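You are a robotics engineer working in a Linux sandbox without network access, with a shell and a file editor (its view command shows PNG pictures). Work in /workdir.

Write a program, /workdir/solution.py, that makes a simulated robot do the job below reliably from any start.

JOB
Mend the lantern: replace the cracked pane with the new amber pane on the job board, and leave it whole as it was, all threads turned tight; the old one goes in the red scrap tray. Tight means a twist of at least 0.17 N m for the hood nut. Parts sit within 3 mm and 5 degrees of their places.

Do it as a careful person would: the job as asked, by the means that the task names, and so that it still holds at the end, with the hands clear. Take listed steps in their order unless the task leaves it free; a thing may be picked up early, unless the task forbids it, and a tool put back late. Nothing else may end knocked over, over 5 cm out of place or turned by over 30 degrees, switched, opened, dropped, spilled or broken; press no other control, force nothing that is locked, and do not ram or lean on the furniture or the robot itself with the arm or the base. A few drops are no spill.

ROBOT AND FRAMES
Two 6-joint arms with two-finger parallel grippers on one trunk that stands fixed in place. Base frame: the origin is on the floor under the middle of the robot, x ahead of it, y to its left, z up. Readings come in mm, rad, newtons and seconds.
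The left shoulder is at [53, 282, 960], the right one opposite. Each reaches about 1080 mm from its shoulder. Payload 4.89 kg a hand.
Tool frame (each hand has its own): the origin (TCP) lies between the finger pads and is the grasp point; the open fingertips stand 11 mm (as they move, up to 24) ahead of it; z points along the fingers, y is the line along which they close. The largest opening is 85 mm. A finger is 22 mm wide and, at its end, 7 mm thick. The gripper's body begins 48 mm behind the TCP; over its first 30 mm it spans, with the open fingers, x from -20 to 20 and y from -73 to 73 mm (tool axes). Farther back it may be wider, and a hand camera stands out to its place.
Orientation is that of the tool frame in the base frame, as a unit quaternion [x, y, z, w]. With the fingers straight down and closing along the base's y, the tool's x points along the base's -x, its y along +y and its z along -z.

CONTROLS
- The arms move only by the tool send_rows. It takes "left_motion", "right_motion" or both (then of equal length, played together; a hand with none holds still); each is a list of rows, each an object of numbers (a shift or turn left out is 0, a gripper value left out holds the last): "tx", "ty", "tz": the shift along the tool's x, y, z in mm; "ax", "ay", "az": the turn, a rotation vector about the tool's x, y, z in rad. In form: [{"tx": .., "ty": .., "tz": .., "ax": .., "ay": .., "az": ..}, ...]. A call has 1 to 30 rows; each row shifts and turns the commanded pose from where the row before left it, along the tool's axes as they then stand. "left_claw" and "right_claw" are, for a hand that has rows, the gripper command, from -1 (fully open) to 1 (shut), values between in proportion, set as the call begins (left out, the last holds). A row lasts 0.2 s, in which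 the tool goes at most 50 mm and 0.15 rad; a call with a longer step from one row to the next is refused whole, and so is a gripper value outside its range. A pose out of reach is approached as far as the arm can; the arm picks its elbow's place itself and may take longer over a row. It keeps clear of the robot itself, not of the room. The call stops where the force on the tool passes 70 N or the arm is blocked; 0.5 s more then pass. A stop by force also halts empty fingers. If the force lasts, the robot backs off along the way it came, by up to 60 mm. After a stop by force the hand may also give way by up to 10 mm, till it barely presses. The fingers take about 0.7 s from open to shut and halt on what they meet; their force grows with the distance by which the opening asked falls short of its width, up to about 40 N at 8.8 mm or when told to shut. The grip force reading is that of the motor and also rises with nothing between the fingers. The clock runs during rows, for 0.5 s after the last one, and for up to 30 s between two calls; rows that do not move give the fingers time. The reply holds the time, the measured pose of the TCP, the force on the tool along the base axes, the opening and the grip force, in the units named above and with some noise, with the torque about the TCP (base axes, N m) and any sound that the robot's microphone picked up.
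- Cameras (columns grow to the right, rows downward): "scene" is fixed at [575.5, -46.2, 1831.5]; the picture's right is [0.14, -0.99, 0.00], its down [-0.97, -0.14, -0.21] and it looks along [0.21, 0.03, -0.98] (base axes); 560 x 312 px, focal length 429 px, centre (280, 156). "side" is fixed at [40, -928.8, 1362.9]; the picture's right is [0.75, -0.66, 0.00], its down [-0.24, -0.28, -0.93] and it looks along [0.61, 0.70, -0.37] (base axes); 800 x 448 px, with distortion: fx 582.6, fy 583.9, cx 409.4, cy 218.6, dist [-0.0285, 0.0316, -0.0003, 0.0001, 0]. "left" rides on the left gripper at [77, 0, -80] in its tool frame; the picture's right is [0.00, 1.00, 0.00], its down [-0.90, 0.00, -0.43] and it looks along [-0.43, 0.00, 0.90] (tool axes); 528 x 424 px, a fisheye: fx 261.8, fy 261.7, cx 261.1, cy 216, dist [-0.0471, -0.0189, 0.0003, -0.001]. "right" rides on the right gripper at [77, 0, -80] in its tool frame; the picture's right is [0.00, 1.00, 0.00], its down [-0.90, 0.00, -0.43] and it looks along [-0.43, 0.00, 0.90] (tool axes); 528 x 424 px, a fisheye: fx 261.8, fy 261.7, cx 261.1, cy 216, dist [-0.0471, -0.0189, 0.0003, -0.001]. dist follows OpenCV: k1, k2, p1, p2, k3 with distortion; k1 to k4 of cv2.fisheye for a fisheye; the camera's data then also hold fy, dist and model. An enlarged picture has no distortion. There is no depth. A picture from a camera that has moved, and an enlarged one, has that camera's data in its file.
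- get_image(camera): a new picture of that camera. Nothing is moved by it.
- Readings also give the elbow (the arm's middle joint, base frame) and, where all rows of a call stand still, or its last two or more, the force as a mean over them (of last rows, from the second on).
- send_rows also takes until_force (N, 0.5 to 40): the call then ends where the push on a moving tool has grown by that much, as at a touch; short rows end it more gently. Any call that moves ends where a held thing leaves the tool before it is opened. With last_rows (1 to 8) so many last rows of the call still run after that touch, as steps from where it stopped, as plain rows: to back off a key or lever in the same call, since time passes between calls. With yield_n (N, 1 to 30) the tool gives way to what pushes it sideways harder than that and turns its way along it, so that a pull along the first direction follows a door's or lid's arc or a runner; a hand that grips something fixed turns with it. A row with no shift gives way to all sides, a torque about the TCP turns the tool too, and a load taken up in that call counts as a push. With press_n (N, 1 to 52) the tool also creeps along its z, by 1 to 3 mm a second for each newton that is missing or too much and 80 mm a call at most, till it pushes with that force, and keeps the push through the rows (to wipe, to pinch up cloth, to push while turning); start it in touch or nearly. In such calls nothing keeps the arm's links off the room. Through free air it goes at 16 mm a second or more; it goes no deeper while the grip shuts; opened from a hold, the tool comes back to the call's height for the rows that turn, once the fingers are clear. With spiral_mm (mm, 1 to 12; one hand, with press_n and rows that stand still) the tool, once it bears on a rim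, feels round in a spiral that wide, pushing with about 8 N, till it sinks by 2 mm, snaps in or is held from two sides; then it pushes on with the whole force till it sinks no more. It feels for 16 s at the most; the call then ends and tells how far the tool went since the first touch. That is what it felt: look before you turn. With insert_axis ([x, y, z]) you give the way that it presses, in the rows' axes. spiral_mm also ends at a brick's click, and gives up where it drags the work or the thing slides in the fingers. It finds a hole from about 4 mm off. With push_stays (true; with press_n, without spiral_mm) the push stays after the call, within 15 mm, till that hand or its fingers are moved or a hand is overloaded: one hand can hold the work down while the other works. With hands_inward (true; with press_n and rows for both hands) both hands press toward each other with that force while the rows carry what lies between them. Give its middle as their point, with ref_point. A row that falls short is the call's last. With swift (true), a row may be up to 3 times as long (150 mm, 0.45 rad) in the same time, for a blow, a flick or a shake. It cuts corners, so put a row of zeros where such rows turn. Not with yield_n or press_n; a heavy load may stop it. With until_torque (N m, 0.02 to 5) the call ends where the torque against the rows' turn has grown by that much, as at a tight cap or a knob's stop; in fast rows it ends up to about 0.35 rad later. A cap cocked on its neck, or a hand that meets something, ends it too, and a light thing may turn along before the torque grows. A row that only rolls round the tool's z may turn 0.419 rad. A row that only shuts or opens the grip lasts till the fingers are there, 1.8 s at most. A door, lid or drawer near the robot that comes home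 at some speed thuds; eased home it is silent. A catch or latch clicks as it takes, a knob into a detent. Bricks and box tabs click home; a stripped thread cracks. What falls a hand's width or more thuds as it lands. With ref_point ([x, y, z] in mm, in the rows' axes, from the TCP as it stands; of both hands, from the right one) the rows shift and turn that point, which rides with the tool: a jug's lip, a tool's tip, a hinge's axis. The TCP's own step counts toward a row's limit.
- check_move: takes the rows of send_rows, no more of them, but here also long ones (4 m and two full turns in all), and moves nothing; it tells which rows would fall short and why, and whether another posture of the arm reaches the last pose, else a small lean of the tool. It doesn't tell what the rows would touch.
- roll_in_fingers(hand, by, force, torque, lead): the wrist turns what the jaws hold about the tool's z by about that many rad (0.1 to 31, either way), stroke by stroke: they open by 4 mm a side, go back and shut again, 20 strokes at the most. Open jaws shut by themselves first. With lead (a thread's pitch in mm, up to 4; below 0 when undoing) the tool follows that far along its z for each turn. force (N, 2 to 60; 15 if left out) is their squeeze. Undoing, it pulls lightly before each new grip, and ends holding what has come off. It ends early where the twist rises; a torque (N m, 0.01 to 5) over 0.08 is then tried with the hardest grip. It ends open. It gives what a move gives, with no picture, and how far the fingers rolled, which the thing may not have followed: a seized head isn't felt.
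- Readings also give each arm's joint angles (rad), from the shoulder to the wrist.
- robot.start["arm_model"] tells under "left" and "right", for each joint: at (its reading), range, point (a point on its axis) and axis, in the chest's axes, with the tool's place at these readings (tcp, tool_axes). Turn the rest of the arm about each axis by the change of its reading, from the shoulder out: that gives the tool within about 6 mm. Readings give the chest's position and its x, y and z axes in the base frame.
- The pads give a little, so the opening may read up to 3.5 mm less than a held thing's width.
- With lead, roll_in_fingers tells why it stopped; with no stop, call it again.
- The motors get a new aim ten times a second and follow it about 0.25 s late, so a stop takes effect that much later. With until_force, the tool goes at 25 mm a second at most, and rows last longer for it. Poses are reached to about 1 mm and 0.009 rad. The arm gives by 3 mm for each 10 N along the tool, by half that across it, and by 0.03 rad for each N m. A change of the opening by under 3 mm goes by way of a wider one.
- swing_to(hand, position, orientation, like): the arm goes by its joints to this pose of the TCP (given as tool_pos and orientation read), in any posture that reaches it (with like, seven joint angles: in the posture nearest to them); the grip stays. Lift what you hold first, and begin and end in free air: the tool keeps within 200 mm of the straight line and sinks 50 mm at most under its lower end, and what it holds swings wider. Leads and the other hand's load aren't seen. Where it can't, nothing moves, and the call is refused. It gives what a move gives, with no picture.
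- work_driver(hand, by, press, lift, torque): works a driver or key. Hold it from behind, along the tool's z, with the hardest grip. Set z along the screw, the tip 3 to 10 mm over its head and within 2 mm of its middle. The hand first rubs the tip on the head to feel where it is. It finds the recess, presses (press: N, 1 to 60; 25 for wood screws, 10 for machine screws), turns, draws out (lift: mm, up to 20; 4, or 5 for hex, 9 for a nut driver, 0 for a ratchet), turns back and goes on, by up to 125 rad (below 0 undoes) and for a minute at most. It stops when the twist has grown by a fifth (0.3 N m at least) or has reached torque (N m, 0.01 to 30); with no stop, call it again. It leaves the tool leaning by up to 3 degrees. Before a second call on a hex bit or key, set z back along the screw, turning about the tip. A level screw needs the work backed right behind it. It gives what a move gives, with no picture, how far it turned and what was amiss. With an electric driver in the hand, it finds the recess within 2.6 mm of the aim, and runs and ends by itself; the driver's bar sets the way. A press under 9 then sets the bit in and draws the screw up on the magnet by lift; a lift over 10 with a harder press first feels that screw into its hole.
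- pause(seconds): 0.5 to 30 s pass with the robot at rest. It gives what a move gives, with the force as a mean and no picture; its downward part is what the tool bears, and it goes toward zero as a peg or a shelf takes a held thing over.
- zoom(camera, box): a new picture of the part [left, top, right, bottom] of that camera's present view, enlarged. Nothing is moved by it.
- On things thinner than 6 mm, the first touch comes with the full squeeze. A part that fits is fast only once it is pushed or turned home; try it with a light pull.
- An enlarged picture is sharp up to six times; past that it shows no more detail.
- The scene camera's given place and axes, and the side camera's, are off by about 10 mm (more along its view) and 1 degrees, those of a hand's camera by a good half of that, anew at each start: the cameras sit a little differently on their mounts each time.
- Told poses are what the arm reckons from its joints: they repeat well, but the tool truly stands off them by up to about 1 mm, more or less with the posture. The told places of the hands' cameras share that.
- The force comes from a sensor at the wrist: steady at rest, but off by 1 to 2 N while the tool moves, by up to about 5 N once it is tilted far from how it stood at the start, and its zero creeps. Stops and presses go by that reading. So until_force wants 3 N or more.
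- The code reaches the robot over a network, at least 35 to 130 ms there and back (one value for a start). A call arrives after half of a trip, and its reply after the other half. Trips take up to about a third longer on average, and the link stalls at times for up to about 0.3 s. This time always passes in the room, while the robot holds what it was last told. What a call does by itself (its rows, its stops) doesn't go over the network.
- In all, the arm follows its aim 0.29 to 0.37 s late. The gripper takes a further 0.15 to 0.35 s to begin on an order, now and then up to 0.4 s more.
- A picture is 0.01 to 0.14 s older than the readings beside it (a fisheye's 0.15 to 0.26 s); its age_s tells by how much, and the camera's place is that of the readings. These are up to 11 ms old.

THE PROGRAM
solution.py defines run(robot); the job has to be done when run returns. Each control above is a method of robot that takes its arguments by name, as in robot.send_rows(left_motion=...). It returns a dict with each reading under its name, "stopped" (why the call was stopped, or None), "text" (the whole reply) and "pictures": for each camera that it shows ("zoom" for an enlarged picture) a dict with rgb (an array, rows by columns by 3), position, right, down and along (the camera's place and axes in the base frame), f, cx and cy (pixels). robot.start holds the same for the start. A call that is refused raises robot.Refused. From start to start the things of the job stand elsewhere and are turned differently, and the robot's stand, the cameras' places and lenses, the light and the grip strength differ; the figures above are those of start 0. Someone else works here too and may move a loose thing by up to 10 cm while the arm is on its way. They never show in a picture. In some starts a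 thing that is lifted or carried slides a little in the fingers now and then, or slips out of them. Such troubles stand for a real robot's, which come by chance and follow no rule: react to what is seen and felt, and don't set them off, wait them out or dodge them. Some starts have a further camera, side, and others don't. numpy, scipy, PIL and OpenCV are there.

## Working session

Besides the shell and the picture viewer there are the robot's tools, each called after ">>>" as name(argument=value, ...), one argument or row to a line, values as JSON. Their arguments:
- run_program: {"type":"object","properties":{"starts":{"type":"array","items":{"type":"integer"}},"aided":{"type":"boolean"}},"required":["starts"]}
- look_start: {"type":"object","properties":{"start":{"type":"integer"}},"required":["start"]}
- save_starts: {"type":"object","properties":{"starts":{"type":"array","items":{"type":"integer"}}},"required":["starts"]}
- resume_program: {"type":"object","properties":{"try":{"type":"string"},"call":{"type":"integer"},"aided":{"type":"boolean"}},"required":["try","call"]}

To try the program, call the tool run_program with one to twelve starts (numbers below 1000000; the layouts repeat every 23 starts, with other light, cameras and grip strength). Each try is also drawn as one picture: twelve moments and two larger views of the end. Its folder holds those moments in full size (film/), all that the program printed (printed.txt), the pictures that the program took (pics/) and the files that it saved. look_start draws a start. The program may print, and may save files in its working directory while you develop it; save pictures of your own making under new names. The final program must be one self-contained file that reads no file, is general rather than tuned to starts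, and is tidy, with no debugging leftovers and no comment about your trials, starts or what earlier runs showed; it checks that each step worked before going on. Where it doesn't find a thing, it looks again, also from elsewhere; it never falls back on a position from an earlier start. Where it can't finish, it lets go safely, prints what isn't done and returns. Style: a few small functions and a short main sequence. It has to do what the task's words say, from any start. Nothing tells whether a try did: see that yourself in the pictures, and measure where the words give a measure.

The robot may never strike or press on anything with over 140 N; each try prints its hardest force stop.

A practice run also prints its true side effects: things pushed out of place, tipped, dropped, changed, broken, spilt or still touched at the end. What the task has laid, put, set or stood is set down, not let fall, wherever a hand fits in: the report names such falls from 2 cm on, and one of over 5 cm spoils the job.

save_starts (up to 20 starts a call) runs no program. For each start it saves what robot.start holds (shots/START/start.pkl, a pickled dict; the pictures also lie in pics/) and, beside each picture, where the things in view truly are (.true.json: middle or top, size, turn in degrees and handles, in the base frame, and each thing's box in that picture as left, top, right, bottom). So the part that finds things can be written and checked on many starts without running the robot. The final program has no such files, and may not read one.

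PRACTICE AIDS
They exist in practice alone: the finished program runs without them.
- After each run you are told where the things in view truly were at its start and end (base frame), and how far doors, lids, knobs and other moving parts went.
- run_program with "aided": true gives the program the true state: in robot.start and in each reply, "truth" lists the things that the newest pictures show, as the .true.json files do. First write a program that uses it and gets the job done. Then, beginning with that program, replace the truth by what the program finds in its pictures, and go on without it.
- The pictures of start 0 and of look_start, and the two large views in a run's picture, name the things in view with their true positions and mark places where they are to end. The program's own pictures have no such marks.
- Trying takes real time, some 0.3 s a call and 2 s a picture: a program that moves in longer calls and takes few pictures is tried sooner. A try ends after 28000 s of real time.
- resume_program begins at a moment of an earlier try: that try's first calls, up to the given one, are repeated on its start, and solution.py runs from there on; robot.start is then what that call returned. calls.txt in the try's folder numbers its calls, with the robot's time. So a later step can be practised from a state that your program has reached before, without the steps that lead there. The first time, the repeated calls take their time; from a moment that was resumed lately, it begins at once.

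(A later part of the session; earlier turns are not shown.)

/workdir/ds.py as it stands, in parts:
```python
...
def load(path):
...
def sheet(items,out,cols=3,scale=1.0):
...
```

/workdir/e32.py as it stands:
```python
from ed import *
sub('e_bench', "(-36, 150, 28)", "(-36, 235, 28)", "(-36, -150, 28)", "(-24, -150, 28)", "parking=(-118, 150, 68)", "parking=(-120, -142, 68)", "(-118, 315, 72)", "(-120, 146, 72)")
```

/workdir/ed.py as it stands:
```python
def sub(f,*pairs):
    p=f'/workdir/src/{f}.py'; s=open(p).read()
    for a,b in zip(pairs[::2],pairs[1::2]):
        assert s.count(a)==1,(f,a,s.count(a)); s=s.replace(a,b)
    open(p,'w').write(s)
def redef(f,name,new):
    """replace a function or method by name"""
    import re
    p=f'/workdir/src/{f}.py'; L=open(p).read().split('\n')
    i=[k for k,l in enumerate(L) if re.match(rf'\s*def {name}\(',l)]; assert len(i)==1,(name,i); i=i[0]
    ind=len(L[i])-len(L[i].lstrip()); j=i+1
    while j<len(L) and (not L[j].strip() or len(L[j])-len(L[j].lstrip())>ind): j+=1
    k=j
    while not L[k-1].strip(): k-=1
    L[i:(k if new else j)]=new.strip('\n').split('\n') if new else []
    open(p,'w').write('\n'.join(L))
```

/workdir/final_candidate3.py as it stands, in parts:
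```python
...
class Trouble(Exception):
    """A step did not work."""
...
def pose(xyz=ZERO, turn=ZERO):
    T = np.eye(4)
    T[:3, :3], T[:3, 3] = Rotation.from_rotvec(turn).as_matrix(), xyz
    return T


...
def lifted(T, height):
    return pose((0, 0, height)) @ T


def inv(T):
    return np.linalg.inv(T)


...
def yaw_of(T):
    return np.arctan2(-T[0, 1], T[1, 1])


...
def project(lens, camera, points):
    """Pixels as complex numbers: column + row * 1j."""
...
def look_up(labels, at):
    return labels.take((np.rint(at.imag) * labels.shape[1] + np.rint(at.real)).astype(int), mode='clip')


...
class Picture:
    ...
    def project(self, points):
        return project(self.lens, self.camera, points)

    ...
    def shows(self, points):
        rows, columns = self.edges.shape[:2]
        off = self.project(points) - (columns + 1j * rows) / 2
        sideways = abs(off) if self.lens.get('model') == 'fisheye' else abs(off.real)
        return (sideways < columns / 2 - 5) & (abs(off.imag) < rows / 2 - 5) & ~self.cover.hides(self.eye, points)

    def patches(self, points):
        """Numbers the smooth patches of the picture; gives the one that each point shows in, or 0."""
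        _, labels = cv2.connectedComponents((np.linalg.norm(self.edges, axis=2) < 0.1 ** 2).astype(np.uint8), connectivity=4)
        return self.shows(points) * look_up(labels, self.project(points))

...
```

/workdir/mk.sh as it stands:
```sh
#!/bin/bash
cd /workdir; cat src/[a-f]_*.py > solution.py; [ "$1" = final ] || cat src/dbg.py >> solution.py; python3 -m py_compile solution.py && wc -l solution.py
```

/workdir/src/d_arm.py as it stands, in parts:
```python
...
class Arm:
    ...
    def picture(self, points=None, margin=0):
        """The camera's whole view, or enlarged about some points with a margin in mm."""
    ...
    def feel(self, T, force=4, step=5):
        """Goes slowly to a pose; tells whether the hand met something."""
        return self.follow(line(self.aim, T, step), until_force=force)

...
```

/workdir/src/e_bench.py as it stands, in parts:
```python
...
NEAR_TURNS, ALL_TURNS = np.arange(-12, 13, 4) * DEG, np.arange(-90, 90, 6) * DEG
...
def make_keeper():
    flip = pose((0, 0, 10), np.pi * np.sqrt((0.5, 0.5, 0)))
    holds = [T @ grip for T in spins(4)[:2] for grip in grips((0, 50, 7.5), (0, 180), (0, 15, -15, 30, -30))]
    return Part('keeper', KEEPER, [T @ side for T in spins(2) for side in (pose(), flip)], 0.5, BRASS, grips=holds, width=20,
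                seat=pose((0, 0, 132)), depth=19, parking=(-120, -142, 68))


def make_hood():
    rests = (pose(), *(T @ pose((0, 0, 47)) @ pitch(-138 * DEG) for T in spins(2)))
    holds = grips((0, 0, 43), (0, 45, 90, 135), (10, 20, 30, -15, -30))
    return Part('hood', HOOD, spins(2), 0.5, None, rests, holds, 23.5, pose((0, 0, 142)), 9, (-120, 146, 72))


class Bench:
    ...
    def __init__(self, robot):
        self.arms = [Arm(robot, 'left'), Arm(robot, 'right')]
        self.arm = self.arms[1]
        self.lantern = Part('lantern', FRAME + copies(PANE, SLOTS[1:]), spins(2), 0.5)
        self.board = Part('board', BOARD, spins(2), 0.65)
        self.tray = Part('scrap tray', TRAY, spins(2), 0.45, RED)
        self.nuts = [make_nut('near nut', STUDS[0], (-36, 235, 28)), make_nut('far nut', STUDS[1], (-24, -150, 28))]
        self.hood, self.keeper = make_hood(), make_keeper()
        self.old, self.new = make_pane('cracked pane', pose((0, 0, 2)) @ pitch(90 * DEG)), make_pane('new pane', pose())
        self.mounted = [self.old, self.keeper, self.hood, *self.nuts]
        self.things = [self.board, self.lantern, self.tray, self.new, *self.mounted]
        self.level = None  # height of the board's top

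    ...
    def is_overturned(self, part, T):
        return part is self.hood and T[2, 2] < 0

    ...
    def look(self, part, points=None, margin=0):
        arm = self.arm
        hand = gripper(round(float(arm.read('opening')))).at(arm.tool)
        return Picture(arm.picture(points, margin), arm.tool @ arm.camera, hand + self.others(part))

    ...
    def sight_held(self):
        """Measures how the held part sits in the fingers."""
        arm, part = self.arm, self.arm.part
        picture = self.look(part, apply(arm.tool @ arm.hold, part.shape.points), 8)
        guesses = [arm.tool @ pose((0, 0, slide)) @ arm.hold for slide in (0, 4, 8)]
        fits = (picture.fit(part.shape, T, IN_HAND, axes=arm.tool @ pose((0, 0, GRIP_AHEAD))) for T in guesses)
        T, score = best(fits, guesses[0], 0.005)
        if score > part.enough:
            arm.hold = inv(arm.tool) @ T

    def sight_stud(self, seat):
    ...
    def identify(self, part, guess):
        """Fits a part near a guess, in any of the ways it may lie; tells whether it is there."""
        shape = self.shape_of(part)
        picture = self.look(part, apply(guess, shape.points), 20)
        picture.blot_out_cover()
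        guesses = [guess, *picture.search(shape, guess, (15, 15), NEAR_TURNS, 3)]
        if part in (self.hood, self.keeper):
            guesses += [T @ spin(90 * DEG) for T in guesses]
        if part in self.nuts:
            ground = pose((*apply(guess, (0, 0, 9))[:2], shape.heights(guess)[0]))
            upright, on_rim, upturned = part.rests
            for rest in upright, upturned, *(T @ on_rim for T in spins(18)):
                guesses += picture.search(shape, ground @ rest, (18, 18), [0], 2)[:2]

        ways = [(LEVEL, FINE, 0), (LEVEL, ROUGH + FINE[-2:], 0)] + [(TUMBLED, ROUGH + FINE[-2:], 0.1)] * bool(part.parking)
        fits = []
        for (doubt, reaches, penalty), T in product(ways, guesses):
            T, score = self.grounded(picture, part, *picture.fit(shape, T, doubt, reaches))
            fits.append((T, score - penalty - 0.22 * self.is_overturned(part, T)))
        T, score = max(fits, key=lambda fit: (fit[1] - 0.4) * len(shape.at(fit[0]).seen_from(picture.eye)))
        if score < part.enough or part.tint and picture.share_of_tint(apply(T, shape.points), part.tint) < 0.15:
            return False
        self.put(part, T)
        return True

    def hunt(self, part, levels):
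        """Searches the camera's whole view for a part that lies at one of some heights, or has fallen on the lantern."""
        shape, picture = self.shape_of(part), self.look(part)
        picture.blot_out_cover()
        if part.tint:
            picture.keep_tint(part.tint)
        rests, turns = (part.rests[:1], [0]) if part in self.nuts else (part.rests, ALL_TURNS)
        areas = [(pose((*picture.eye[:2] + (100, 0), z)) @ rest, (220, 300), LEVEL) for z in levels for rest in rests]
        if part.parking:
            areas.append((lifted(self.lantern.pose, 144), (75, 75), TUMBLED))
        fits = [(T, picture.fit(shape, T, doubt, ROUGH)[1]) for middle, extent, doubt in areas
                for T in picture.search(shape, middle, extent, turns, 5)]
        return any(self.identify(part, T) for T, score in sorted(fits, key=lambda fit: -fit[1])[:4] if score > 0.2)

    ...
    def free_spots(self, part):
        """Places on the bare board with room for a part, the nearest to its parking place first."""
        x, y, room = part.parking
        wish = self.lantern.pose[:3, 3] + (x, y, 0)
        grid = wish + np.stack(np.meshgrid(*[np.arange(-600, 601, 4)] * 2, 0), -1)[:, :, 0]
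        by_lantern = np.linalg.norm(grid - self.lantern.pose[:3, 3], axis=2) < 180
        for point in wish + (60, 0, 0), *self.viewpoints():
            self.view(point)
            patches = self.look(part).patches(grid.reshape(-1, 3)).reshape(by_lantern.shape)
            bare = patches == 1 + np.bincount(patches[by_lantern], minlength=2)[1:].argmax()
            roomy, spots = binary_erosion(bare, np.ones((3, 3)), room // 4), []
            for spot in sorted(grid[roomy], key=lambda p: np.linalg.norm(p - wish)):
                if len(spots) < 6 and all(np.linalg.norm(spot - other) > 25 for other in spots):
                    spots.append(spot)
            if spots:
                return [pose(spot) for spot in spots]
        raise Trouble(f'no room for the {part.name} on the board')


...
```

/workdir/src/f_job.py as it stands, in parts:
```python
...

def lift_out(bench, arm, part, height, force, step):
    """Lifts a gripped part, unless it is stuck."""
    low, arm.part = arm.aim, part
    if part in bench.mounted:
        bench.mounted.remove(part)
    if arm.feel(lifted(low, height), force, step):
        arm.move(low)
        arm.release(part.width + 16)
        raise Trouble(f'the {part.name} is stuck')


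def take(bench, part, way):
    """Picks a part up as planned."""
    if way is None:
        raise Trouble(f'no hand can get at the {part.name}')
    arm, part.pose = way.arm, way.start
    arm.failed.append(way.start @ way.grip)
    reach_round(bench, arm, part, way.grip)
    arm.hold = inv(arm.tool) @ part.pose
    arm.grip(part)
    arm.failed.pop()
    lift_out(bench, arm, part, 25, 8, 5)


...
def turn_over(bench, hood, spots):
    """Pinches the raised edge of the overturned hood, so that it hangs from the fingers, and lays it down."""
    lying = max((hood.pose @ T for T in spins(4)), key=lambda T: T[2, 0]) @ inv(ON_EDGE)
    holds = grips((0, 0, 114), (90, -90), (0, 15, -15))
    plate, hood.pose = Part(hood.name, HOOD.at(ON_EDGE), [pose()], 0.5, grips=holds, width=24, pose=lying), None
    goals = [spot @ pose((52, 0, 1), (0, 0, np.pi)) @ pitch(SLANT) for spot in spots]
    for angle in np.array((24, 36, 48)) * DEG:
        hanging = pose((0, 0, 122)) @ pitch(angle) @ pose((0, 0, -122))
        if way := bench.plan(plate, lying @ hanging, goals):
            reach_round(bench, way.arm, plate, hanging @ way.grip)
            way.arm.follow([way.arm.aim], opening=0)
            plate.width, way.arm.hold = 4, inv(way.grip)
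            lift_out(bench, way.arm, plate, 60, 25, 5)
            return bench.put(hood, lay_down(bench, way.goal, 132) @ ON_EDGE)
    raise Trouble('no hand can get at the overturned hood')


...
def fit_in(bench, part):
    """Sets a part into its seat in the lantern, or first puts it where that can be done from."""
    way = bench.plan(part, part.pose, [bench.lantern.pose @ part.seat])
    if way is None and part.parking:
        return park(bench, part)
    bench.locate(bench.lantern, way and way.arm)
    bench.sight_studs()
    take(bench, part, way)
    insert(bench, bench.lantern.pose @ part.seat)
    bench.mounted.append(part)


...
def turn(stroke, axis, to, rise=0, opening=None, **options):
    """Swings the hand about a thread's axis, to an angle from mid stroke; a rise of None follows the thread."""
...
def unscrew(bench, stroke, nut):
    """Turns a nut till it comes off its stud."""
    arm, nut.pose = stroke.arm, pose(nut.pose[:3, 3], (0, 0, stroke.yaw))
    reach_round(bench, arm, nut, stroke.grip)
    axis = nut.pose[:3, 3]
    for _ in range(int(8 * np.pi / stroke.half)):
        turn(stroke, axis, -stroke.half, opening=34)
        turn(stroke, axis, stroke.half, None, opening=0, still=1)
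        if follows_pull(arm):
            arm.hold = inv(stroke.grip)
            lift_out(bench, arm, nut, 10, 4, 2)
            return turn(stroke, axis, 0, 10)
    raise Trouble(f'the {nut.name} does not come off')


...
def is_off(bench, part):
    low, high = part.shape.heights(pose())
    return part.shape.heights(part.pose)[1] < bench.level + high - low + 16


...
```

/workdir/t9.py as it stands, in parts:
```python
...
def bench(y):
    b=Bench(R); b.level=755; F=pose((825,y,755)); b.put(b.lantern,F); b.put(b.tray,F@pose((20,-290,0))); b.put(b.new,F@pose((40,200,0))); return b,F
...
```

```bash
cd /workdir && cat src/d_arm.py src/dbg.py; cat hdrop2.py; cat hdrop3.py; cat rp.py; cat ds.py; cat h1.py
```

```text
# ---------------------------------------------------------------- the arms

class Arm:
    """One arm, its camera and the part it holds (camera, hold: poses in the tool), and the grips that have failed."""

    def __init__(self, robot, name):
        self.robot, self.name, self.reply = robot, name, robot.start
        self.side = 1 if name == 'left' else -1
        self.shoulder = np.add(robot.start['chest position'], (60, 420 * self.side, 0))
        self.lens = robot.start['pictures'][name]
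        axes = Rotation.from_matrix(np.column_stack([self.lens[key] for key in ('right', 'down', 'along')]))
        self.camera = self.told_camera = inv(self.tool) @ pose(self.lens['position'], axes.as_rotvec())
        self.aim = self.tool
        self.part, self.hold, self.failed = None, None, []

    def read(self, key):
        return np.array(self.reply[f'{self.name}_{key}'], float)

    @property
    def tool(self):
        return pose(self.read('tool_pos'), Rotation.from_quat(self.read('orientation')).as_rotvec())

    def heading(self, point):
        """Direction of the arm's plane when its wrist is over a point."""
        x, y = (point - self.shoulder)[:2]
        return np.arctan2(y, x) + self.side * np.arcsin(134 / max(134, np.hypot(x, y)))

    def roll(self, T):
        return yaw_of(spin(-self.heading(T[:3, 3])) @ T)

    def spare_reach(self, T):
        """By how many mm the arm is short of being stretched at a tool pose."""
        wrist = apply(T, WRIST_JOINT)
        plane = spin(self.heading(wrist))
        link = np.cross(T[:3, 2], plane[:3, 1])
        x, _, z = apply(inv(plane), wrist - 100 * link / np.linalg.norm(link) - self.shoulder)
        return 817 - np.hypot(x, z)

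    def strain(self, T):
        """How awkward a tool pose is."""
        tilt = np.arccos(np.clip(-T[2, 2], -1, 1))
        if tilt > 60 * DEG or abs(self.roll(T)) > 140 * DEG or self.spare_reach(T) < 10:
            return np.inf
        failures = sum(distance(T, F) < 15 and np.linalg.norm(rotvec(inv(F) @ T)) < 20 * DEG for F in self.failed)
        return abs(self.roll(T) + 0.1 * self.side) + 2 * tilt - self.spare_reach(T) / 1000 + max(0, failures - 1)

    def picture(self, points=None, margin=0):
        """The camera's whole view, or enlarged about some points with a margin in mm."""
        if points is None:
            return self.robot.get_image(camera=self.name)['pictures'][self.name]
        around = points[:, None] + margin * np.vstack([np.eye(3), -np.eye(3)])
        at = project(self.lens, self.tool @ self.camera, around)
        size = np.array(self.lens['rgb'].shape[1::-1])
        low = np.clip((at.real.min(), at.imag.min()), (40, 0), size - (80, 40))
        high = np.clip((at.real.max(), at.imag.max()), low + 40, size - (40, 0))
        return self.robot.zoom(camera=self.name, box=[int(edge) for edge in (*low, *high)])['pictures']['zoom']

    def row_to(self, T):
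        step = inv(self.aim) @ T
        shift, turn = step[:3, 3].round(1), rotvec(step).round(3)
        if abs(shift).max() < 0.15 and abs(turn).max() < 0.0015:
            shift, turn = np.zeros(3), np.zeros(3)
        self.aim = self.aim @ pose(shift, turn)
        return dict(zip(('tx', 'ty', 'tz', 'ax', 'ay', 'az'), map(float, (*shift, *turn))))

    def follow(self, poses, opening=None, still=0, **options):
        """Goes through tool poses; tells whether the robot stopped on the way."""
        poses = poses + poses[-1:] * still
        if opening is not None:
            options[f'{self.name}_claw'] = 1 - opening / 42.5
        for first in range(0, len(poses), 30):
            rows = [self.row_to(T) for T in poses[first:first + 30]]
            self.reply = self.robot.send_rows(**{f'{self.name}_motion': rows}, **options)
            if self.reply['stopped']:
                self.aim = self.tool
                break
        if self.part and self.read('opening') < self.part.width / 2:
            part, self.part = self.part, None
            part.fell_at = self.tool
            raise Trouble(f'the {part.name} slipped out of the fingers')
        return bool(self.reply['stopped'])

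    def move(self, *corners, **options):
        step = 25 if self.part else 45
        poses = [T for a, b in zip((self.aim, *corners), corners) for T in line(a, b, step) + [b]]
        if self.follow(poses, **options):
            raise Trouble(f'the {self.name} arm was stopped: {self.reply["stopped"]}')

    def settle(self, T, **options):
        """Goes to a pose in free air, and once more by what it missed it."""
        self.move(T, still=1, **options)
        if distance(self.tool, T) > 0.5:
            self.aim = self.tool
            self.move(T, still=1)

    def feel(self, T, force=4, step=5):
        """Goes slowly to a pose; tells whether the hand met something."""
        return self.follow(line(self.aim, T, step), until_force=force)

    def grip(self, part):
        self.follow([self.aim], opening=0)
        if abs(self.read('opening') - part.width) > 3:
            raise Trouble(f'the fingers missed the {part.name}')

    def release(self, opening):
        self.part = None
        self.follow([self.aim], opening, still=1)
        self.aim = self.tool




# ======== debug hooks
import pickle as _pk, time as _time, traceback as _tb
_LOG = open('log.txt', 'w'); _DATA = open('data.pkl', 'wb'); _S = dict(n=0, truth=None, bench=None, scores=[])
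np.set_printoptions(suppress=True, precision=2, linewidth=200)
def log(*a): print(*a, file=_LOG, flush=True)
def _show(T): return None if T is None else np.r_[T[:3, 3], rotvec(T) / DEG].round(1)
_TN = {'near nut': 'hood nut', 'far nut': 'hood nut', 'hood': 'lantern hood', 'keeper': 'brass keeper', 'cracked pane': 'cracked pane', 'new pane': 'amber pane', 'scrap tray': 'red scrap tray'}
def _err(part, T):
    ts = [t for t in _S['truth'] or [] if t['name'] == _TN.get(part.name)]
    if not ts or T is None: return ''
    P = apply(T, part.shape.points); c = (P.min(0) + P.max(0)) / 2
    t = min(ts, key=lambda t: np.linalg.norm(np.array(t.get('centre', t.get('top'))) - c))
    return f"err {(c - t.get('centre', t.get('top'))).round(1)} tyaw {t['yaw']} tilt {t.get('tilt')}"
def _wrap(owner, name, after, before=None):
    f = owner[name] if isinstance(owner, dict) else getattr(owner, name)
    def g(*a, **k):
        if before: before(*a, **k)
        r = f(*a, **k)
        if after: after(r, *a, **k)
        return r
    g.__name__ = name
    if isinstance(owner, dict): owner[name] = g
    else: setattr(owner, name, g)
class _Robot:
    def __init__(self, r): self.r, self.start, self.Refused = r, r.start, r.Refused
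    def send_rows(self, **k):
        r = self.r.send_rows(**k); n = 'left' if 'left_motion' in k else 'right'
        extra = [l[:110] for l in r['text'].split('\n') if not l.startswith(('left', 'right', 't:', 'chest'))]
        log(f"    {n[0]} t={r['t']} n={len(k[n + '_motion'])}", r[n + '_tool_pos'], 'F', r[n + '_wrist_force'], 'Tz', r[n + '_ft_torque'][2], 'op', r[n + '_opening'],
            {q[-6:]: round(float(v), 2) for q, v in k.items() if 'motion' not in q} or '', extra or '')
        return r
    def _pic(self, r):
        _S['truth'] = r.get('truth'); _S['n'] += 1; _S['scores'] = []
        b = _S['bench']; arm = b.arm
        q = dict(next(iter(r['pictures'].values()))); q['png'] = cv2.imencode('.png', q.pop('rgb'))[1].tobytes()
        tag = '/'.join(f.name for f in _tb.extract_stack()[-14:-2] if f.name not in ('g', 'picture', 'look', '<genexpr>', 'run', 'persist', '_run'))[-60:]
        _pk.dump(dict(n=_S['n'], tag=tag, pic=q, arm=arm.name, tool=arm.tool, camera=arm.camera, opening=float(arm.read('opening')), truth=r.get('truth'), t=arm.reply['t'], board=b.level,
                      poses={p.name: p.pose for p in b.things}, mounted=[p.name for p in b.mounted], held=arm.part and arm.part.name, hold=arm.hold), _DATA); _DATA.flush()
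        return r
    def get_image(self, **k): return self._pic(self.r.get_image(**k))
    def zoom(self, **k): return self._pic(self.r.zoom(**k))
def _sc(): return f"#{_S['n']} " + ' '.join(f'{s:.2f}' for s in sorted(_S['scores'])[::-1][:4])
_G = globals()
_wrap(Picture, 'fit', lambda r, *a, **k: _S['scores'].append(r[1]))
_wrap(Picture, 'share_of_tint', lambda r, *a: log('  (tint', round(r, 2)))
_wrap(Bench, '__init__', lambda r, b, *a: _S.update(bench=b))
_wrap(Bench, 'sight', lambda r, b, p, *a: log('  sight', p.name, r, _sc(), _show(p.pose), _err(p, p.pose)))
_wrap(Bench, 'identify', lambda r, b, p, g: log('  identify', p.name, r, _sc(), _show(g), '->', _show(p.pose), _err(p, p.pose) if r else ''), lambda *a: log('  (hunt', _sc()))
_wrap(Bench, 'hunt', lambda r, b, p, *a: log('  hunt', p.name, r, _sc()))
_wrap(Bench, 'sight_held', lambda r, b: log('  held', b.arm.part.name, _sc(), _show(b.arm.hold @ inv(_S['hold'])), _err(b.arm.part, b.arm.tool @ b.arm.hold)), lambda b: _S.update(hold=b.arm.hold))
_wrap(Bench, 'sight_stud', lambda r, b, seat: log('  stud', _sc(), r, (r - (b.lantern.pose @ seat)[:3, 3]).round(1)))
_wrap(Bench, 'free_spots', lambda r, b, p: log('  spot', p.name, _S['n'], (r[0] - b.lantern.pose)[:3, 3].round(0)))
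_wrap(Bench, 'plan', lambda r, b, p, s, g, *a: s is p.pose and log('  plan', p.name, r and (r.arm.name, *[(round(yaw_of(T @ r.grip) / DEG), round(np.arccos(min(1, -(T @ r.grip)[2, 2])) / DEG)) for T in (r.start, r.goal)], _show(r.goal))))
_wrap(_G, 'least_squares', lambda r, *a: log('  cal', _sc(), abs(r.fun).max().round(2)))
_wrap(_G, 'calibrate', lambda r, b, arm: log('  calibrated', arm.name, _show(inv(arm.told_camera) @ arm.camera), _show(b.lantern.pose), _err(b.hood, b.hood.pose)), lambda b, arm: _S.update(cam=arm.camera))
_wrap(_G, 'touch_height', lambda r, b, arm: log('  board', b.level))
_wrap(_G, 'find_board', lambda r, b: log('  plank', _sc(), _show(b.board.pose)))
_wrap(_G, 'shows_crack', lambda r, *a: log('  crack', r))
_wrap(_G, 'stroke_at', lambda r, *a: log('  stroke', r.arm.name, round(r.yaw / DEG), round(r.half / DEG)))
_wrap(_G, 'follows_pull', lambda r, *a: log('  pull', r))
_wrap(_G, 'tighten', lambda r, *a: (log('  twist', r), print('twist', round(r, 2))))
_wrap(_G, 'persist', None, lambda b, s, p=None, w=None, d=None: log('==', (w or s).__name__, p and p.name))
_wrap(Trouble, '__init__', lambda r, e, m: log('TROUBLE', m))
_run = run
def run(robot):
    try: _run(_Robot(robot))
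    except Exception: log(_tb.format_exc()); raise
    finally: print('t', _S['bench'].arm.reply['t'], 'pics', _S['n'], 'cpu', round(_time.process_time()))


# ======== practice experiment: the real job, with parts released on their way
_D = dict(left=0, rows=0, part=None, rng=None)
_DROPS = {'hood': (2, 2), 'keeper': (2, 2), 'near nut': (0, 1), 'far nut': (0, 1)}
_follow = Arm.follow
def _arm_next(): _D['rows'] = int(_D['rng'].integers(5, 34))
def _follow2(self, poses, opening=None, still=0, **options):
    if self.part is not None and self.part is _D['part'] and _D['left'] > 0 and not options.get('swift') and options.get('until_force', 8) == 8:
        if _D['rows'] < len(poses):
            k, part = _D['rows'], self.part
            if k: _follow(self, poses[:k], **options)
            self.part = None
            _follow(self, poses[k:k + 2], part.width + 10, still=4)
            _D['left'] -= 1; _arm_next()
            part.fell_at = self.tool
            at = apply(inv(_S['bench'].lantern.pose) @ self.tool @ self.hold, ZERO).round(0)
            raise Trouble(f'DROP {part.name} {at}')
        _D['rows'] -= len(poses)
    return _follow(self, poses, opening, still, **options)
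Arm.follow = _follow2
def _begin(b, s, p=None, w=None, d=None):
    if _D['rng'] is None: _D['rng'] = np.random.default_rng(int(b.arm.lens['rgb'].sum()))
    _D.update(part=p, left=_DROPS.get(p and p.name, (0, 0))[w is not park]); _arm_next()
_wrap(_G, 'persist', None, _begin)


# ======== practice experiment: hood or keeper released while crossing the lantern's edge
_D = dict(at=None, part=None)
_follow = Arm.follow
def _follow2(self, poses, opening=None, still=0, **options):
    if _D['at'] and self.part is _D['part'] and not options:
        L = _S['bench'].lantern.pose
        side = [distance(T @ self.hold, L, 2) > _D['at'] for T in [self.aim] + poses]
        if len(set(side)) == 2:
            fine = [U for a, b in zip([self.aim] + poses, poses) for U in line(a, b, 3)]
            k = next(k for k, T in enumerate(fine) if (distance(T @ self.hold, L, 2) > _D['at']) != side[0])
            j = side.index(not side[0]) - 1
            part = self.part
            _follow(self, poses[:j] + [fine[k]])
            at = apply(inv(L) @ self.tool @ self.hold, ZERO).round(0)
            self.part, _D['at'] = None, None
            _follow(self, poses[j + 1:j + 3] or [self.aim], part.width + 10, still=4)
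            part.fell_at = self.tool
            raise Trouble(f'DROP {"in " if side[0] else "out"} {at[:2]}')
    return _follow(self, poses, opening, still, **options)
Arm.follow = _follow2

def _try(bench, part, work, done):
    last, n = None, 0
    for _ in range(7):
        try:
            bench.locate(part)
            if _D.get('fresh'):
                _D['fresh'] = False
                p = inv(bench.lantern.pose) @ part.pose
                print('   found', p[:3, 3].round(0), 'tilt', round(np.arccos(np.clip(p[2, 2], -1, 1)) / DEG), _err(part, part.pose).replace('tyaw', 'y'))
            if done(bench, part):
                return
            work(bench, part)
        except Trouble as trouble:
            print(str(trouble) if 'DROP' in str(trouble) else '   ' + str(trouble))
            let_go(bench)
            if 'DROP' in str(trouble):
                _D['fresh'] = True
                return
            n = n + 1 if str(trouble) == last else 0
            last = str(trouble)
            if n >= 1 and ('cannot find' in last or 'no hand' in last):
                break
    raise Trouble('stuck')

def _run(robot):
    bench = Bench(robot)
    seed = int(robot.start['pictures']['left']['rgb'].sum())
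    rng = np.random.default_rng(seed)
    near, far = bench.nuts
    part = bench.hood if WHICH(seed) else bench.keeper
    print(part.name)
    def parked(bench, part):
        return is_off(bench, part) and distance(part.pose, bench.lantern.pose @ pose((*part.parking[:2], 0))) < 70
    try:
        persist(bench, survey)
        for p in (far, near, bench.hood)[:2 if part is bench.hood else 3]:
            persist(bench, work_on, p, park, is_off)
        _D['part'] = part
        for trial in range(6):
            _D['at'] = rng.uniform(35, 135)
            _try(bench, part, *((park, parked) if trial % 3 != 1 else (fit_in, is_on)))
            _D['at'] = None
            _try(bench, part, *((park, parked) if trial % 3 == 0 else (fit_in, is_on)))
    except Trouble as trouble:
        print('END', trouble)
"""replays identify calls of recorded runs with the present source"""
import sys,re,glob,time,os
for _f in ('a_geom','b_shapes','c_vision','d_arm','e_bench','f_job'): exec(open(f'/workdir/src/{_f}.py').read())
from ds import *
np.set_printoptions(suppress=True, precision=1, linewidth=200)
def show(T): return np.r_[T[:3,3],rotvec(T)/DEG]
class FakeArm:
    def __init__(s,*a): s.part=None
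    def read(s,k): return s.opening
    def picture(s,*a): return s.pic
Arm=FakeArm
def bench_at(d):
    b=Bench(None); a=b.arm; a.opening,a.pic,a.tool,a.camera=d['opening'],d['pic'],d['tool'],d['camera']
    b.level=d['board']; P={p.name:p for p in b.things}
    b.mounted=[P[n] for n in d['mounted']]
    for n,p in P.items(): p.pose=d['poses'].get(n)
    if b.board.pose is None and b.level and b.lantern.pose is not None and not os.environ.get('NOBOARD'): b.board.pose=pose((795,50*round(b.lantern.pose[1,3]/50),b.level))
    return b,P
def calls(run):
    for l in open(run+'/log.txt'):
        m=re.match(r'  identify (.*?) (True|False) #(\d+) ([\d.]+).*?\[(.*?)\] -> (?:\[(.*?)\])?',l)
        if m:
            v=np.array(m[5].split(),float); r=np.array(m[6].split(),float) if m[6] else None
            yield m[1],m[2]=='True',int(m[3]),float(m[4]),pose(v[:3],v[3:]*DEG),r
def draw(p, shape, T, scale=1, reach=0.35):
    im=cv2.resize(p.lens['rgb'],None,fx=scale,fy=scale,interpolation=cv2.INTER_CUBIC)
    m=p.match(shape.at(T),reach)
    if m:
        for a,w in zip(p.project(m.points),m.weights):
            c=(0,255,0) if w>0.4 else (0,120,255)
            cv2.circle(im,(int(((a.real+0.5)*scale-0.5)*16),int(((a.imag+0.5)*scale-0.5)*16)),24,c,-1,cv2.LINE_AA,4)
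    return im
SC=[]
_fit=Picture.fit
def _f(s,*a,**k):
    r=_fit(s,*a,**k); SC.append(r); return r
Picture.fit=_f
TI=[]
_ti=Picture.share_of_tint
def _t(s,*a):
    r=_ti(s,*a); TI.append(r); return r
Picture.share_of_tint=_t
if __name__=='__main__':
    name=sys.argv[2]; only=[int(x) for x in sys.argv[3:]]; ims=[]
    for run in sorted(glob.glob('runs/'+sys.argv[1])):
        D=load(run)
        for nm,ok,n,sc,g,r in calls(run):
            if name not in nm or only and n not in only: continue
            b,P=bench_at(D[n-1]); SC.clear(); TI.clear(); t=time.time(); p=P[nm]
            new=b.identify(p,g)
            T=p.pose if new else best(SC)[0]
            c=apply(T,p.shape.points).mean(0)
            diff=np.linalg.norm(c-apply(pose(r[:3],r[3:]*DEG),p.shape.points).mean(0)) if ok and new else 0
            if only or new!=ok or diff>1.5 or os.environ.get('ALL'):
                print(run[5:],n,nm,ok,sc,'->',new,f'{best(SC)[1]:.2f}',show(T),'diff',round(diff,1),'tint',np.round(TI,2),f'{time.time()-t:.1f}s')
                im=draw(b.look(p),p.shape,T); ims.append((f'{run[5:]} {n} {new}',cv2.resize(im,None,fx=320/max(im.shape[:2]),fy=320/max(im.shape[:2]),interpolation=cv2.INTER_AREA)))
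    if ims: sheet(ims[:20],'v/a.png',min(5,len(ims)))
import pickle, numpy as np, cv2
def load(path):
    out=[]
    with open(path if path.endswith('.pkl') else path+'/data.pkl','rb') as f:
        while True:
            try: d=pickle.load(f)
            except EOFError: break
            d['pic']['rgb']=cv2.imdecode(np.frombuffer(d['pic'].pop('png'),np.uint8),1)
            out.append(d)
    return out
def sheet(items,out,cols=3,scale=1.0):
    ims=[]
    for lab,im in items:
        im=cv2.resize(np.ascontiguousarray(im[...,::-1]),None,fx=scale,fy=scale,interpolation=cv2.INTER_AREA if scale<1 else cv2.INTER_CUBIC)
        cv2.putText(im,str(lab),(4,16),0,0.55,(0,255,0),1,cv2.LINE_AA); ims.append(im)
    h=max(i.shape[0] for i in ims); w=max(i.shape[1] for i in ims)
    rows=(len(ims)+cols-1)//cols
    S=np.zeros((rows*h,cols*w,3),np.uint8)
    for k,im in enumerate(ims): S[k//cols*h:k//cols*h+im.shape[0],k%cols*w:k%cols*w+im.shape[1]]=im
    cv2.imwrite(out,S)
"""offline: do tilted searches find the leaning / hanging plates?"""
from rp import *
import multiprocessing as mp
CASES=[('045_start141','keeper'),('045_start144','keeper'),('045_start145','keeper'),('045_start146','keeper'),('045_start147','keeper'),('045_start151','hood'),
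       ('046_start130','keeper'),('046_start132','keeper'),('046_start137','keeper'),('046_start133','hood'),('046_start136','hood'),('046_start139','hood')]
TN={'hood':'lantern hood','keeper':'brass keeper'}
def job(a):
    run,name,k=a
    D=load('runs/'+run); W=[d for d in D if d['pic'].get('model')=='fisheye' and 'hunt' in d['tag']][-6:]
    tr=[t for d in D[-40:] for t in d['truth'] or [] if t['name']==TN[name]][-1]
    d=W[k]; b,P=bench_at(d); part=P[name]; shape=part.shape
    pic=b.look(part); pic.blot_out_cover()
    if part.tint: pic.keep_tint(part.tint)
    t=time.time(); fits=[]
    for tilt in TILTS if name=='hood' else TILTS[:3]:
        for corner in (0,45):
            rest=pitch(tilt*DEG)@spin(corner*DEG)
            mid=pose(b.lantern.pose[:3,3]+(0,0,6-shape.heights(rest)[0]))@rest
            for T in pic.search(shape,mid,(168,168),np.arange(0,360,9)*DEG,7):
                F,s=pic.fit(shape,T,TUMBLED,(6,5)+ROUGH); fits.append((F,s,T,tilt,corner))
    def err(T):
        Q=apply(T,shape.points); c=apply(T,(0,0,26 if name=='hood' else 5))
        return np.linalg.norm(c-tr['centre']), np.arccos(abs(T[2,2]) if name=='keeper' else T[2,2])/DEG
    fits.sort(key=lambda f:-f[1])
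    rel=(d['tool'][:2,3]-b.lantern.pose[:2,3]).round()
    return f"{run[4:]} {name} view {rel} tilt {tr.get('tilt')} {time.time()-t:.0f}s "+' | '.join(f"{s:.2f} e{err(F)[0]:.0f} t{err(F)[1]:.0f} n{len(shape.at(F).seen_from(pic.eye))}" for F,s,T,ti,co in fits[:3])
TILTS=(25,50,72,108,130,155)
if __name__=='__main__':
    with mp.Pool(4) as p:
        for r in p.imap(job,[(r,n,k) for r,n in CASES for k in (0,1,2,3)]): print(r,flush=True)
```

```bash
cd /workdir && ls runs | cut -d_ -f1 | sort | uniq -c | tail -22 | tr '\n' ' '; echo; for r in 02 03 040 041 042 043; do cat runs/${r}*/printed.txt 2>/dev/null; done | grep -v -E '^(twist|t |The |DROP| )' | sed 's/[0-9.]\+//g' | sort | uniq -c | sort -rn | head -40; grep -h '^  held' runs/04[0-6]*/log.txt runs/03[5-9]*/log.txt 2>/dev/null | awk '{n=$2; s=""; for(i=3;i<=NF;i++){ if ($i ~ /^#/) {s=$(i+1); break} else n=n" "$i}; print n"|"s}' | sort -t'|' -k1,1 -k2,2n | awk -F'|' '{c[$1]++; if (c[$1]<=8) l[$1]=l[$1]" "$2} END {for (k in c) print k, c[k], l[k]}'
```

```text
     12 025      12 026       1 027       1 028       1 029       1 030      12 031       1 032       1 033      12 034      12 035       1 036       1 037       1 038       1 039      12 040       1 041       1 042      12 043      12 044      12 045      12 046 
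     29 cannot find the near nut
     26 cannot find the hood
     18 no hand can get at the far nut
     14 no room for the keeper on the board
     13 the fingers bumped into something at the far nut
     12 the near nut is no longer where it was
     11 the near nut slipped out of the fingers
     10 no hand can get at the cracked pane
      9 the hood slipped out of the fingers
      6 the keeper slipped out of the fingers
      6 the far nut slipped out of the fingers
      5 the fingers missed the near nut
      4 the fingers missed the hood
      4 the far nut is no longer where it was
      4 test: laid wrong
      4 cannot find the cracked pane
      3 giving up; not done: screw_on near nut, screw_on far nut
      2 the right hand met something on its way down
      2 the fingers missed the far nut
      2 the fingers bumped into something at the keeper
      2 giving up; not done: park near nut, park hood, park keeper, scrap cracked pane, fit_in new pane, fit_in keeper, fit_in hood, screw_on near nut, screw_on far nut
      2 giving up; not done: park hood, park keeper, scrap cracked pane, fit_in new pane, fit_in keeper, fit_in hood, screw_on near nut, screw_on far nut
      2 Traceback (most recent call last):
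      1 {'left': [[, -, -, ], [, , , -], [-, -, , -], [, , , ]], 'right': [[, -, -, ], [, , , -], [-, -, , -], [, , , ]]} [ -   ]
      1 the right camera does not make out the lantern; not done: park far nut, park near nut, park hood, park keeper, scrap cracked pane, fit_in new pane, fit_in keeper, fit_in hood, screw_on near nut, screw_on far nut
      1 the new pane slipped out of the fingers
      1 the near nut does not get tight
      1 the left hand met something on its way down
      1 the left arm was stopped: stopped in row  (left hand): the arm was blocked (hand on something outside); the commanded pose is now the measured one
      1 the keeper is no longer where it was
      1 the far nut does not get tight
      1 t: 
      1 right_wrist_force: [-, -, ]
      1 right_tool_pos: [, -, ]
      1 right_orientation: [-, , , ]
      1 right_opening: 
      1 right_mean force: [-, -, ]
      1 right_joint angles: [, , , , , , -]
      1 right_gripper_force: 
      1 right_ft_torque: [, -, ]
far nut 2  0.91 0.94
new pane 12  0.83 0.83 0.84 0.85 0.85 0.85 0.87 0.88
near nut 5  0.79 0.80 0.83 0.83 0.93
hood 118  0.17 0.17 0.18 0.19 0.20 0.20 0.20 0.20
keeper 8  0.70 0.73 0.76 0.76 0.76 0.76 0.78 0.78
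```

```bash
cd /workdir && grep -l -E 'pane slipped|no hand can get at the cracked|cannot find the cracked' runs/*/printed.txt; for f in $(grep -l -E 'pane slipped' runs/*/printed.txt); do echo $f; cat $f | head -12; done; echo; for r in 025 026 031 034 035 040 043; do for d in runs/${r}_*; do echo "$d: $(grep -v -E '^(twist|t |The (near|far))' $d/printed.txt | uniq | cut -c1-60 | tr '\n' ';' | cut -c1-220)"; done; done | grep -v ': The lantern is mended.;$'
```

```text
runs/022_start46/printed.txt
runs/023_start62/printed.txt
runs/026_start98/printed.txt
runs/026_start98/printed.txt
the new pane slipped out of the fingers
The near nut is tight at 0.28 N m.
The far nut is tight at 0.25 N m.
The lantern is mended.

runs/025_start80: the fingers missed the hood;The lantern is mended.;
runs/025_start82: the fingers bumped into something at the keeper;The lantern is mended.;
runs/025_start83: the far nut slipped out of the fingers;The lantern is mended.;
runs/025_start91: the keeper slipped out of the fingers;The lantern is mended.;
runs/026_start103: the fingers missed the far nut;The lantern is mended.;
runs/026_start92: the far nut is no longer where it was;the fingers bumped into something at the far nut;giving up; not done: screw_on far nut;
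runs/026_start95: the far nut is no longer where it was;The lantern is mended.;
runs/026_start98: the new pane slipped out of the fingers;The lantern is mended.;
runs/026_start99: the near nut is no longer where it was;The lantern is mended.;
runs/031_start108: the near nut slipped out of the fingers;the near nut is no longer where it was;the fingers missed the near nut;cannot find the near nut;giving up; not done: screw_on near nut, screw_on far nut;
runs/031_start110: the fingers missed the near nut;The lantern is mended.;
runs/031_start112: the near nut slipped out of the fingers;The lantern is mended.;
runs/031_start114: giving up; not done: screw_on near nut, screw_on far nut;
runs/031_start115: the hood slipped out of the fingers;cannot find the hood;giving up; not done: park hood, park keeper, scrap cracked p;
runs/034_start116: the far nut is no longer where it was;The lantern is mended.;
runs/034_start118: the fingers bumped into something at the keeper;The lantern is mended.;
runs/034_start121: the near nut slipped out of the fingers;the hood slipped out of the fingers;The lantern is mended.;
runs/034_start125: the keeper is no longer where it was;the hood slipped out of the fingers;the near nut slipped out of the fingers;The lantern is mended.;
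runs/035_start128: the hood slipped out of the fingers;the left hand met something on its way down;The lantern is mended.;
runs/035_start130: the hood slipped out of the fingers;cannot find the hood;giving up; not done: park hood, park keeper, scrap cracked p;
runs/035_start133: the fingers missed the hood;The lantern is mended.;
runs/035_start138: the hood slipped out of the fingers;the near nut slipped out of the fingers;the fingers missed the near nut;The lantern is mended.;
runs/040_start142: the far nut is no longer where it was;The lantern is mended.;
runs/040_start145: the near nut slipped out of the fingers;cannot find the near nut;giving up; not done: park near nut, park hood, park keeper, ;
runs/040_start150: the far nut slipped out of the fingers;no hand can get at the far nut;giving up; not done: park far nut, park near nut, park hood,;
runs/043_start155: the hood slipped out of the fingers;The lantern is mended.;
runs/043_start156: the hood slipped out of the fingers;The lantern is mended.;
runs/043_start158: the near nut slipped out of the fingers;cannot find the near nut;the near nut is no longer where it was;cannot find the near nut;giving up; not done: park near nut, park hood, park keeper, ;
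runs/043_start160: the keeper slipped out of the fingers;The lantern is mended.;
runs/043_start161: the near nut is no longer where it was;The lantern is mended.;
runs/043_start163: the fingers missed the hood;the far nut does not get tight;no hand can get at the far nut;The lantern is mended.;
```

```bash
cd /workdir && cp -r src old/src_047_before && cat > e33.py <<'EOF'
from ed import *
sub('e_bench', "(-36, 235, 28)", "(-36, 150, 28)", "parking=(-120, -142, 68)", "parking=(-126, -135, 60)", "(-120, 146, 72)", "(-118, 315, 72)",
    "score - penalty - 0.22 * self.is_overturned(part, T)", "score - max(penalty, 0.22 * self.is_overturned(part, T))",
    """        rests, turns = (part.rests[:1], [0]) if part in self.nuts else (part.rests, ALL_TURNS)
""", """        rests, turns = (part.rests[:1], [0]) if part in self.nuts else (part.rests, ALL_TURNS)
        if part is self.lantern:
            turns = yaw_of(part.pose) + ALL_TURNS / 3
""",
    """            patches = self.look(part).patches(grid.reshape(-1, 3)).reshape(by_lantern.shape)
            bare = patches == 1 + np.bincount(patches[by_lantern], minlength=2)[1:].argmax()
""", """            picture, points = self.look(part), grid.reshape(-1, 3)
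            patches, shown = (look(points).reshape(under_part.shape) for look in (picture.patches, picture.shows))
            bare = shown & (under_part | (patches == 1 + np.bincount(patches[shown & by_lantern], minlength=2)[1:].argmax()))
""",
    """        by_lantern = np.linalg.norm(grid - self.lantern.pose[:3, 3], axis=2) < 180
""", """        by_lantern, under_part = (np.linalg.norm(grid - T[:3, 3], axis=2) < radius
                                  for T, radius in ((self.lantern.pose, 180), (part.pose, 1.6 * room)))
""",
    """        if score > part.enough:
            arm.hold = inv(arm.tool) @ T
""", """        if score < 0.3:
            raise Trouble(f'the {part.name} sits askew in the fingers')
        if score > part.enough:
            arm.hold = inv(arm.tool) @ T
""")
sub('c_vision', "gives the one that each point shows in, or 0.", "gives the one that each point falls in, or 0.",
    "return self.shows(points) * look_up(labels, self.project(points))", "return look_up(labels, self.project(points))")
sub('f_job', """    if way is None and part.parking:
""", """    if part.parking and not (way and is_off(bench, part)):
""",
 """    low, arm.part = arm.aim, part
    if part in bench.mounted:
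        bench.mounted.remove(part)
    if arm.feel(lifted(low, height), force, step):
""", """    low, arm.part = arm.aim, part
    if part in bench.mounted:
        bench.mounted.remove(part)
    if arm.feel(pose(shift) @ low, force, step):
""", "def lift_out(bench, arm, part, height, force, step):", "def lift_out(bench, arm, part, shift, force, step):",
 "    lift_out(bench, arm, part, 25, 8, 5)\n", """    outward = (part.pose - bench.lantern.pose)[:2, 3]
    slant = 25 / np.linalg.norm(outward) if part.parking and is_off(bench, part) and np.linalg.norm(outward) < 160 else 0
    lift_out(bench, arm, part, (*slant * outward, 25), 8, 5)
""", "lift_out(bench, way.arm, plate, 60, 25, 5)", "lift_out(bench, way.arm, plate, (0, 0, 60), 25, 5)",
 "            lift_out(bench, arm, nut, 10, 4, 2)\n            return", "            lift_out(bench, arm, nut, (0, 0, 10), 4, 2)\n            return",
 "        lift_out(bench, arm, nut, 10, 4, 2)\n        turn(", "        lift_out(bench, arm, nut, (0, 0, 10), 4, 2)\n        turn(")
EOF
echo; for c in 045_start149 046_start136 045_start151 046_start133 046_start139 046_start131 046_start135; do echo "== $c"; cat runs/$c/printed.txt | cut -c1-150; done
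```

```text
== 045_start149
DROP hood [-25.  66. 167.]
DROP hood [-113.  316.   86.]
DROP keeper [-115.  152.  165.]
DROP keeper [-34. 218. 168.]
DROP hood [-23.  68. 166.]
DROP hood [-32. 121. 166.]
the hood does not go into its seat
cannot find the lantern
cannot find the lantern
cannot find the lantern
cannot find the lantern
cannot find the lantern
cannot find the lantern
cannot find the lantern
cannot find the lantern
cannot find the lantern
cannot find the lantern
giving up; not done: fit_in hood, screw_on near nut, screw_on far nut
t 1508.9 pics 320 cpu 431
== 046_start136
hood
DROP out [-59.  75.]
   found [-76. 121.   9.] tilt 7 err [-0.  -4.  -3.8] y -90.0 tilt 7
DROP in  [-54.  86.]
   cannot find the hood
   cannot find the hood
END stuck
t 613.9 pics 100 cpu 197
== 045_start151
DROP hood [-116.  314.  143.]
DROP keeper [-120.  151.  166.]
DROP hood [-25.  68. 165.]
cannot find the hood
cannot find the hood
cannot find the hood
cannot find the hood
cannot find the hood
cannot find the hood
cannot find the hood
cannot find the hood
cannot find the hood
cannot find the hood
cannot find the hood
cannot find the hood
cannot find the hood
giving up; not done: fit_in hood, screw_on near nut, screw_on far nut
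t 1744.8 pics 470 cpu 861
== 046_start133
hood
DROP out [-33.  41.]
   found [-53. 180.  47.] tilt 138 err [15.9 -2.9 18.7] y 82.0 tilt 139
DROP in  [-75.  91.]
   cannot find the hood
   cannot find the hood
END stuck
t 791.9 pics 124 cpu 248
== 046_start139
hood
the far nut slipped out of the fingers
DROP out [-47.  58.]
   cannot find the hood
   cannot find the hood
END stuck
t 616.7 pics 95 cpu 194
== 046_start131
hood
DROP out [-49.  64.]
   found [-50. 126.   9.] tilt 7 err [-0.3 -3.3 -4. ] y -90.0 tilt 7
DROP in  [-36.  46.]
   found [-27.  35. 148.] tilt 8 err [-2.9  2.6 -5.6] y -91.0 tilt 8
   the hood does not go into its seat
   the hood does not go into its seat
   the hood does not go into its seat
   cannot find the lantern
   cannot find the lantern
END stuck
t 1088.8 pics 151 cpu 189
== 046_start135
hood
DROP out [-28.  34.]
   found [-31.  38. 149.] tilt 8 err [-1.8  2.2 -4.7] y -91.0 tilt 8
DROP in  [-23.  37.]
   found [ -2.   6. 151.] tilt 6 err [-2.  -1.9 -3.8] y -91.0 tilt 6
   the hood does not go into its seat
   the hood does not go into its seat
   the hood does not go into its seat
   the hood does not go into its seat
   the hood does not go into its seat
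   the hood does not go into its seat
   the hood does not go into its seat
END stuck
t 1208.1 pics 208 cpu 200
```

```bash
cd /workdir && cat hany.py; cat res.py | head -60; ls runs/046_start136; tail -3 runs/046_start136/calls.txt; head -3 runs/046_start136/calls.txt | cut -c1-200
```

```text
_run0 = _run
def _run(robot):
    robot.start = dict(robot.start, pictures={n: robot.r.get_image(camera=n)['pictures'][n] for n in ('left', 'right')})
    _run0(robot)
"""builds a solution.py that goes on from just before a picture of a logged run; prints the call to resume at"""
import sys,os
from ds import *
run,n,step=sys.argv[1],int(sys.argv[2]),int(sys.argv[3]); last=int(sys.argv[4]) if len(sys.argv)>4 else 10
D=load('runs/'+run); d=D[n-1]
cams={x['arm']:x['camera'].tolist() for x in D[:n]}
k=0
for l in open(f'runs/{run}/calls.txt'):
    w=l.split()
    if w[-1] in ('zoom','get_image'):
        k+=1
        if k==n: print('call',int(w[0])-1); break
os.system('./mk.sh')
open('solution.py','a').write(f'''

def _run(robot):
    robot.start = dict(robot.start, pictures={{n: robot.r.get_image(camera=n)['pictures'][n] for n in ('left', 'right')}})
    bench = Bench(robot); near, far = bench.nuts; P = {{p.name: p for p in bench.things}}
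    for a in bench.arms:
        a.camera = np.array({cams}[a.name])
        if a.name == {d['arm']!r}: bench.arm = a
    for k, T in { {k:(v.tolist() if v is not None else None) for k,v in d['poses'].items()} }.items(): P[k].pose = T and np.array(T)
    bench.mounted = [P[k] for k in {d['mounted']}]; bench.level = {float(d['board'])}
    bench.old.seat = bench.new.seat = min(SLOTS, key=lambda slot: (bench.lantern.pose @ slot)[0, 3])
    bench.lantern.shape = FRAME + copies(PANE, [slot for slot in SLOTS if slot is not bench.old.seat])
    find_board(bench)
    steps = ([(part, park, is_off) for part in (far, near, bench.hood, bench.keeper)] + [(bench.old, scrap, is_scrapped)]
             + [(part, fit_in, is_on) for part in (bench.new, bench.keeper, bench.hood)] + [(nut, screw_on, is_on) for nut in (near, far)])
    try:
        for s in steps[{step}:{last}]: persist(bench, work_on, *s)
    except Trouble as t: print(t)
    bench.rest()
''')
calls.txt
data.pkl
film
film.png
log.txt
pics
printed.txt
solution.py
267 611.3 s zoom
268 613.0 s send_rows
269 613.9 s send_rows
1 2.1 s send_rows
2 4.7 s send_rows
3 4.8 s get_image
```

```bash
cd /workdir && cat > q1.py <<'EOF'
from rp import *
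TN={'hood':'lantern hood','keeper':'brass keeper'}
CASES=[('045_start141','keeper'),('045_start144','keeper'),('045_start145','keeper'),('045_start146','keeper'),('045_start147','keeper'),('045_start151','hood'),
       ('046_start130','keeper'),('046_start132','keeper'),('046_start137','keeper'),('046_start133','hood'),('046_start136','hood'),('046_start139','hood')]
ims=[]
for run,name in CASES:
    D=load('runs/'+run); W=[d for d in D if d['pic'].get('model')=='fisheye' and 'hunt' in d['tag']][-6:]
    tr=[t for d in D[-40:] for t in d['truth'] or [] if t['name']==TN[name]][-1]
    L=W[0]['poses']['lantern']
    print(run,name,np.array(tr['centre'])-L[:3,3],tr.get('tilt'),tr['yaw'])
    if name=='hood':
        for k in (0,1,2): ims.append((run[4:],W[k]['pic']['rgb'][40:380,90:440]))
sheet(ims,'v/a.png',3)
EOF
python3 q1.py
```

```text
045_start141 keeper [-61.7  43.2  91. ] 77 -105.0
045_start144 keeper [-53.9  56.3  89.1] 75 -124.0
045_start145 keeper [-68.9  34.5  91.2] 76 -67.0
045_start146 keeper [-57.   49.1  88.9] 77 -115.0
045_start147 keeper [-62.5  41.7  92.1] 76 -85.0
045_start151 hood [-30.5 126.3  57.9] 33 -94.0
046_start130 keeper [-37.5  60.2  93.7] 76 -55.0
046_start132 keeper [-44.1  55.2  93.7] 76 -62.0
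046_start137 keeper [-48.9  56.9  90.5] 77 26.0
046_start133 hood [-30.1 112.6  69.6] 61 -87.0
046_start136 hood [-50.4 175.6  26.6] 147 85.0
046_start139 hood [-53.4 175.1  27. ] 147 84.0
```

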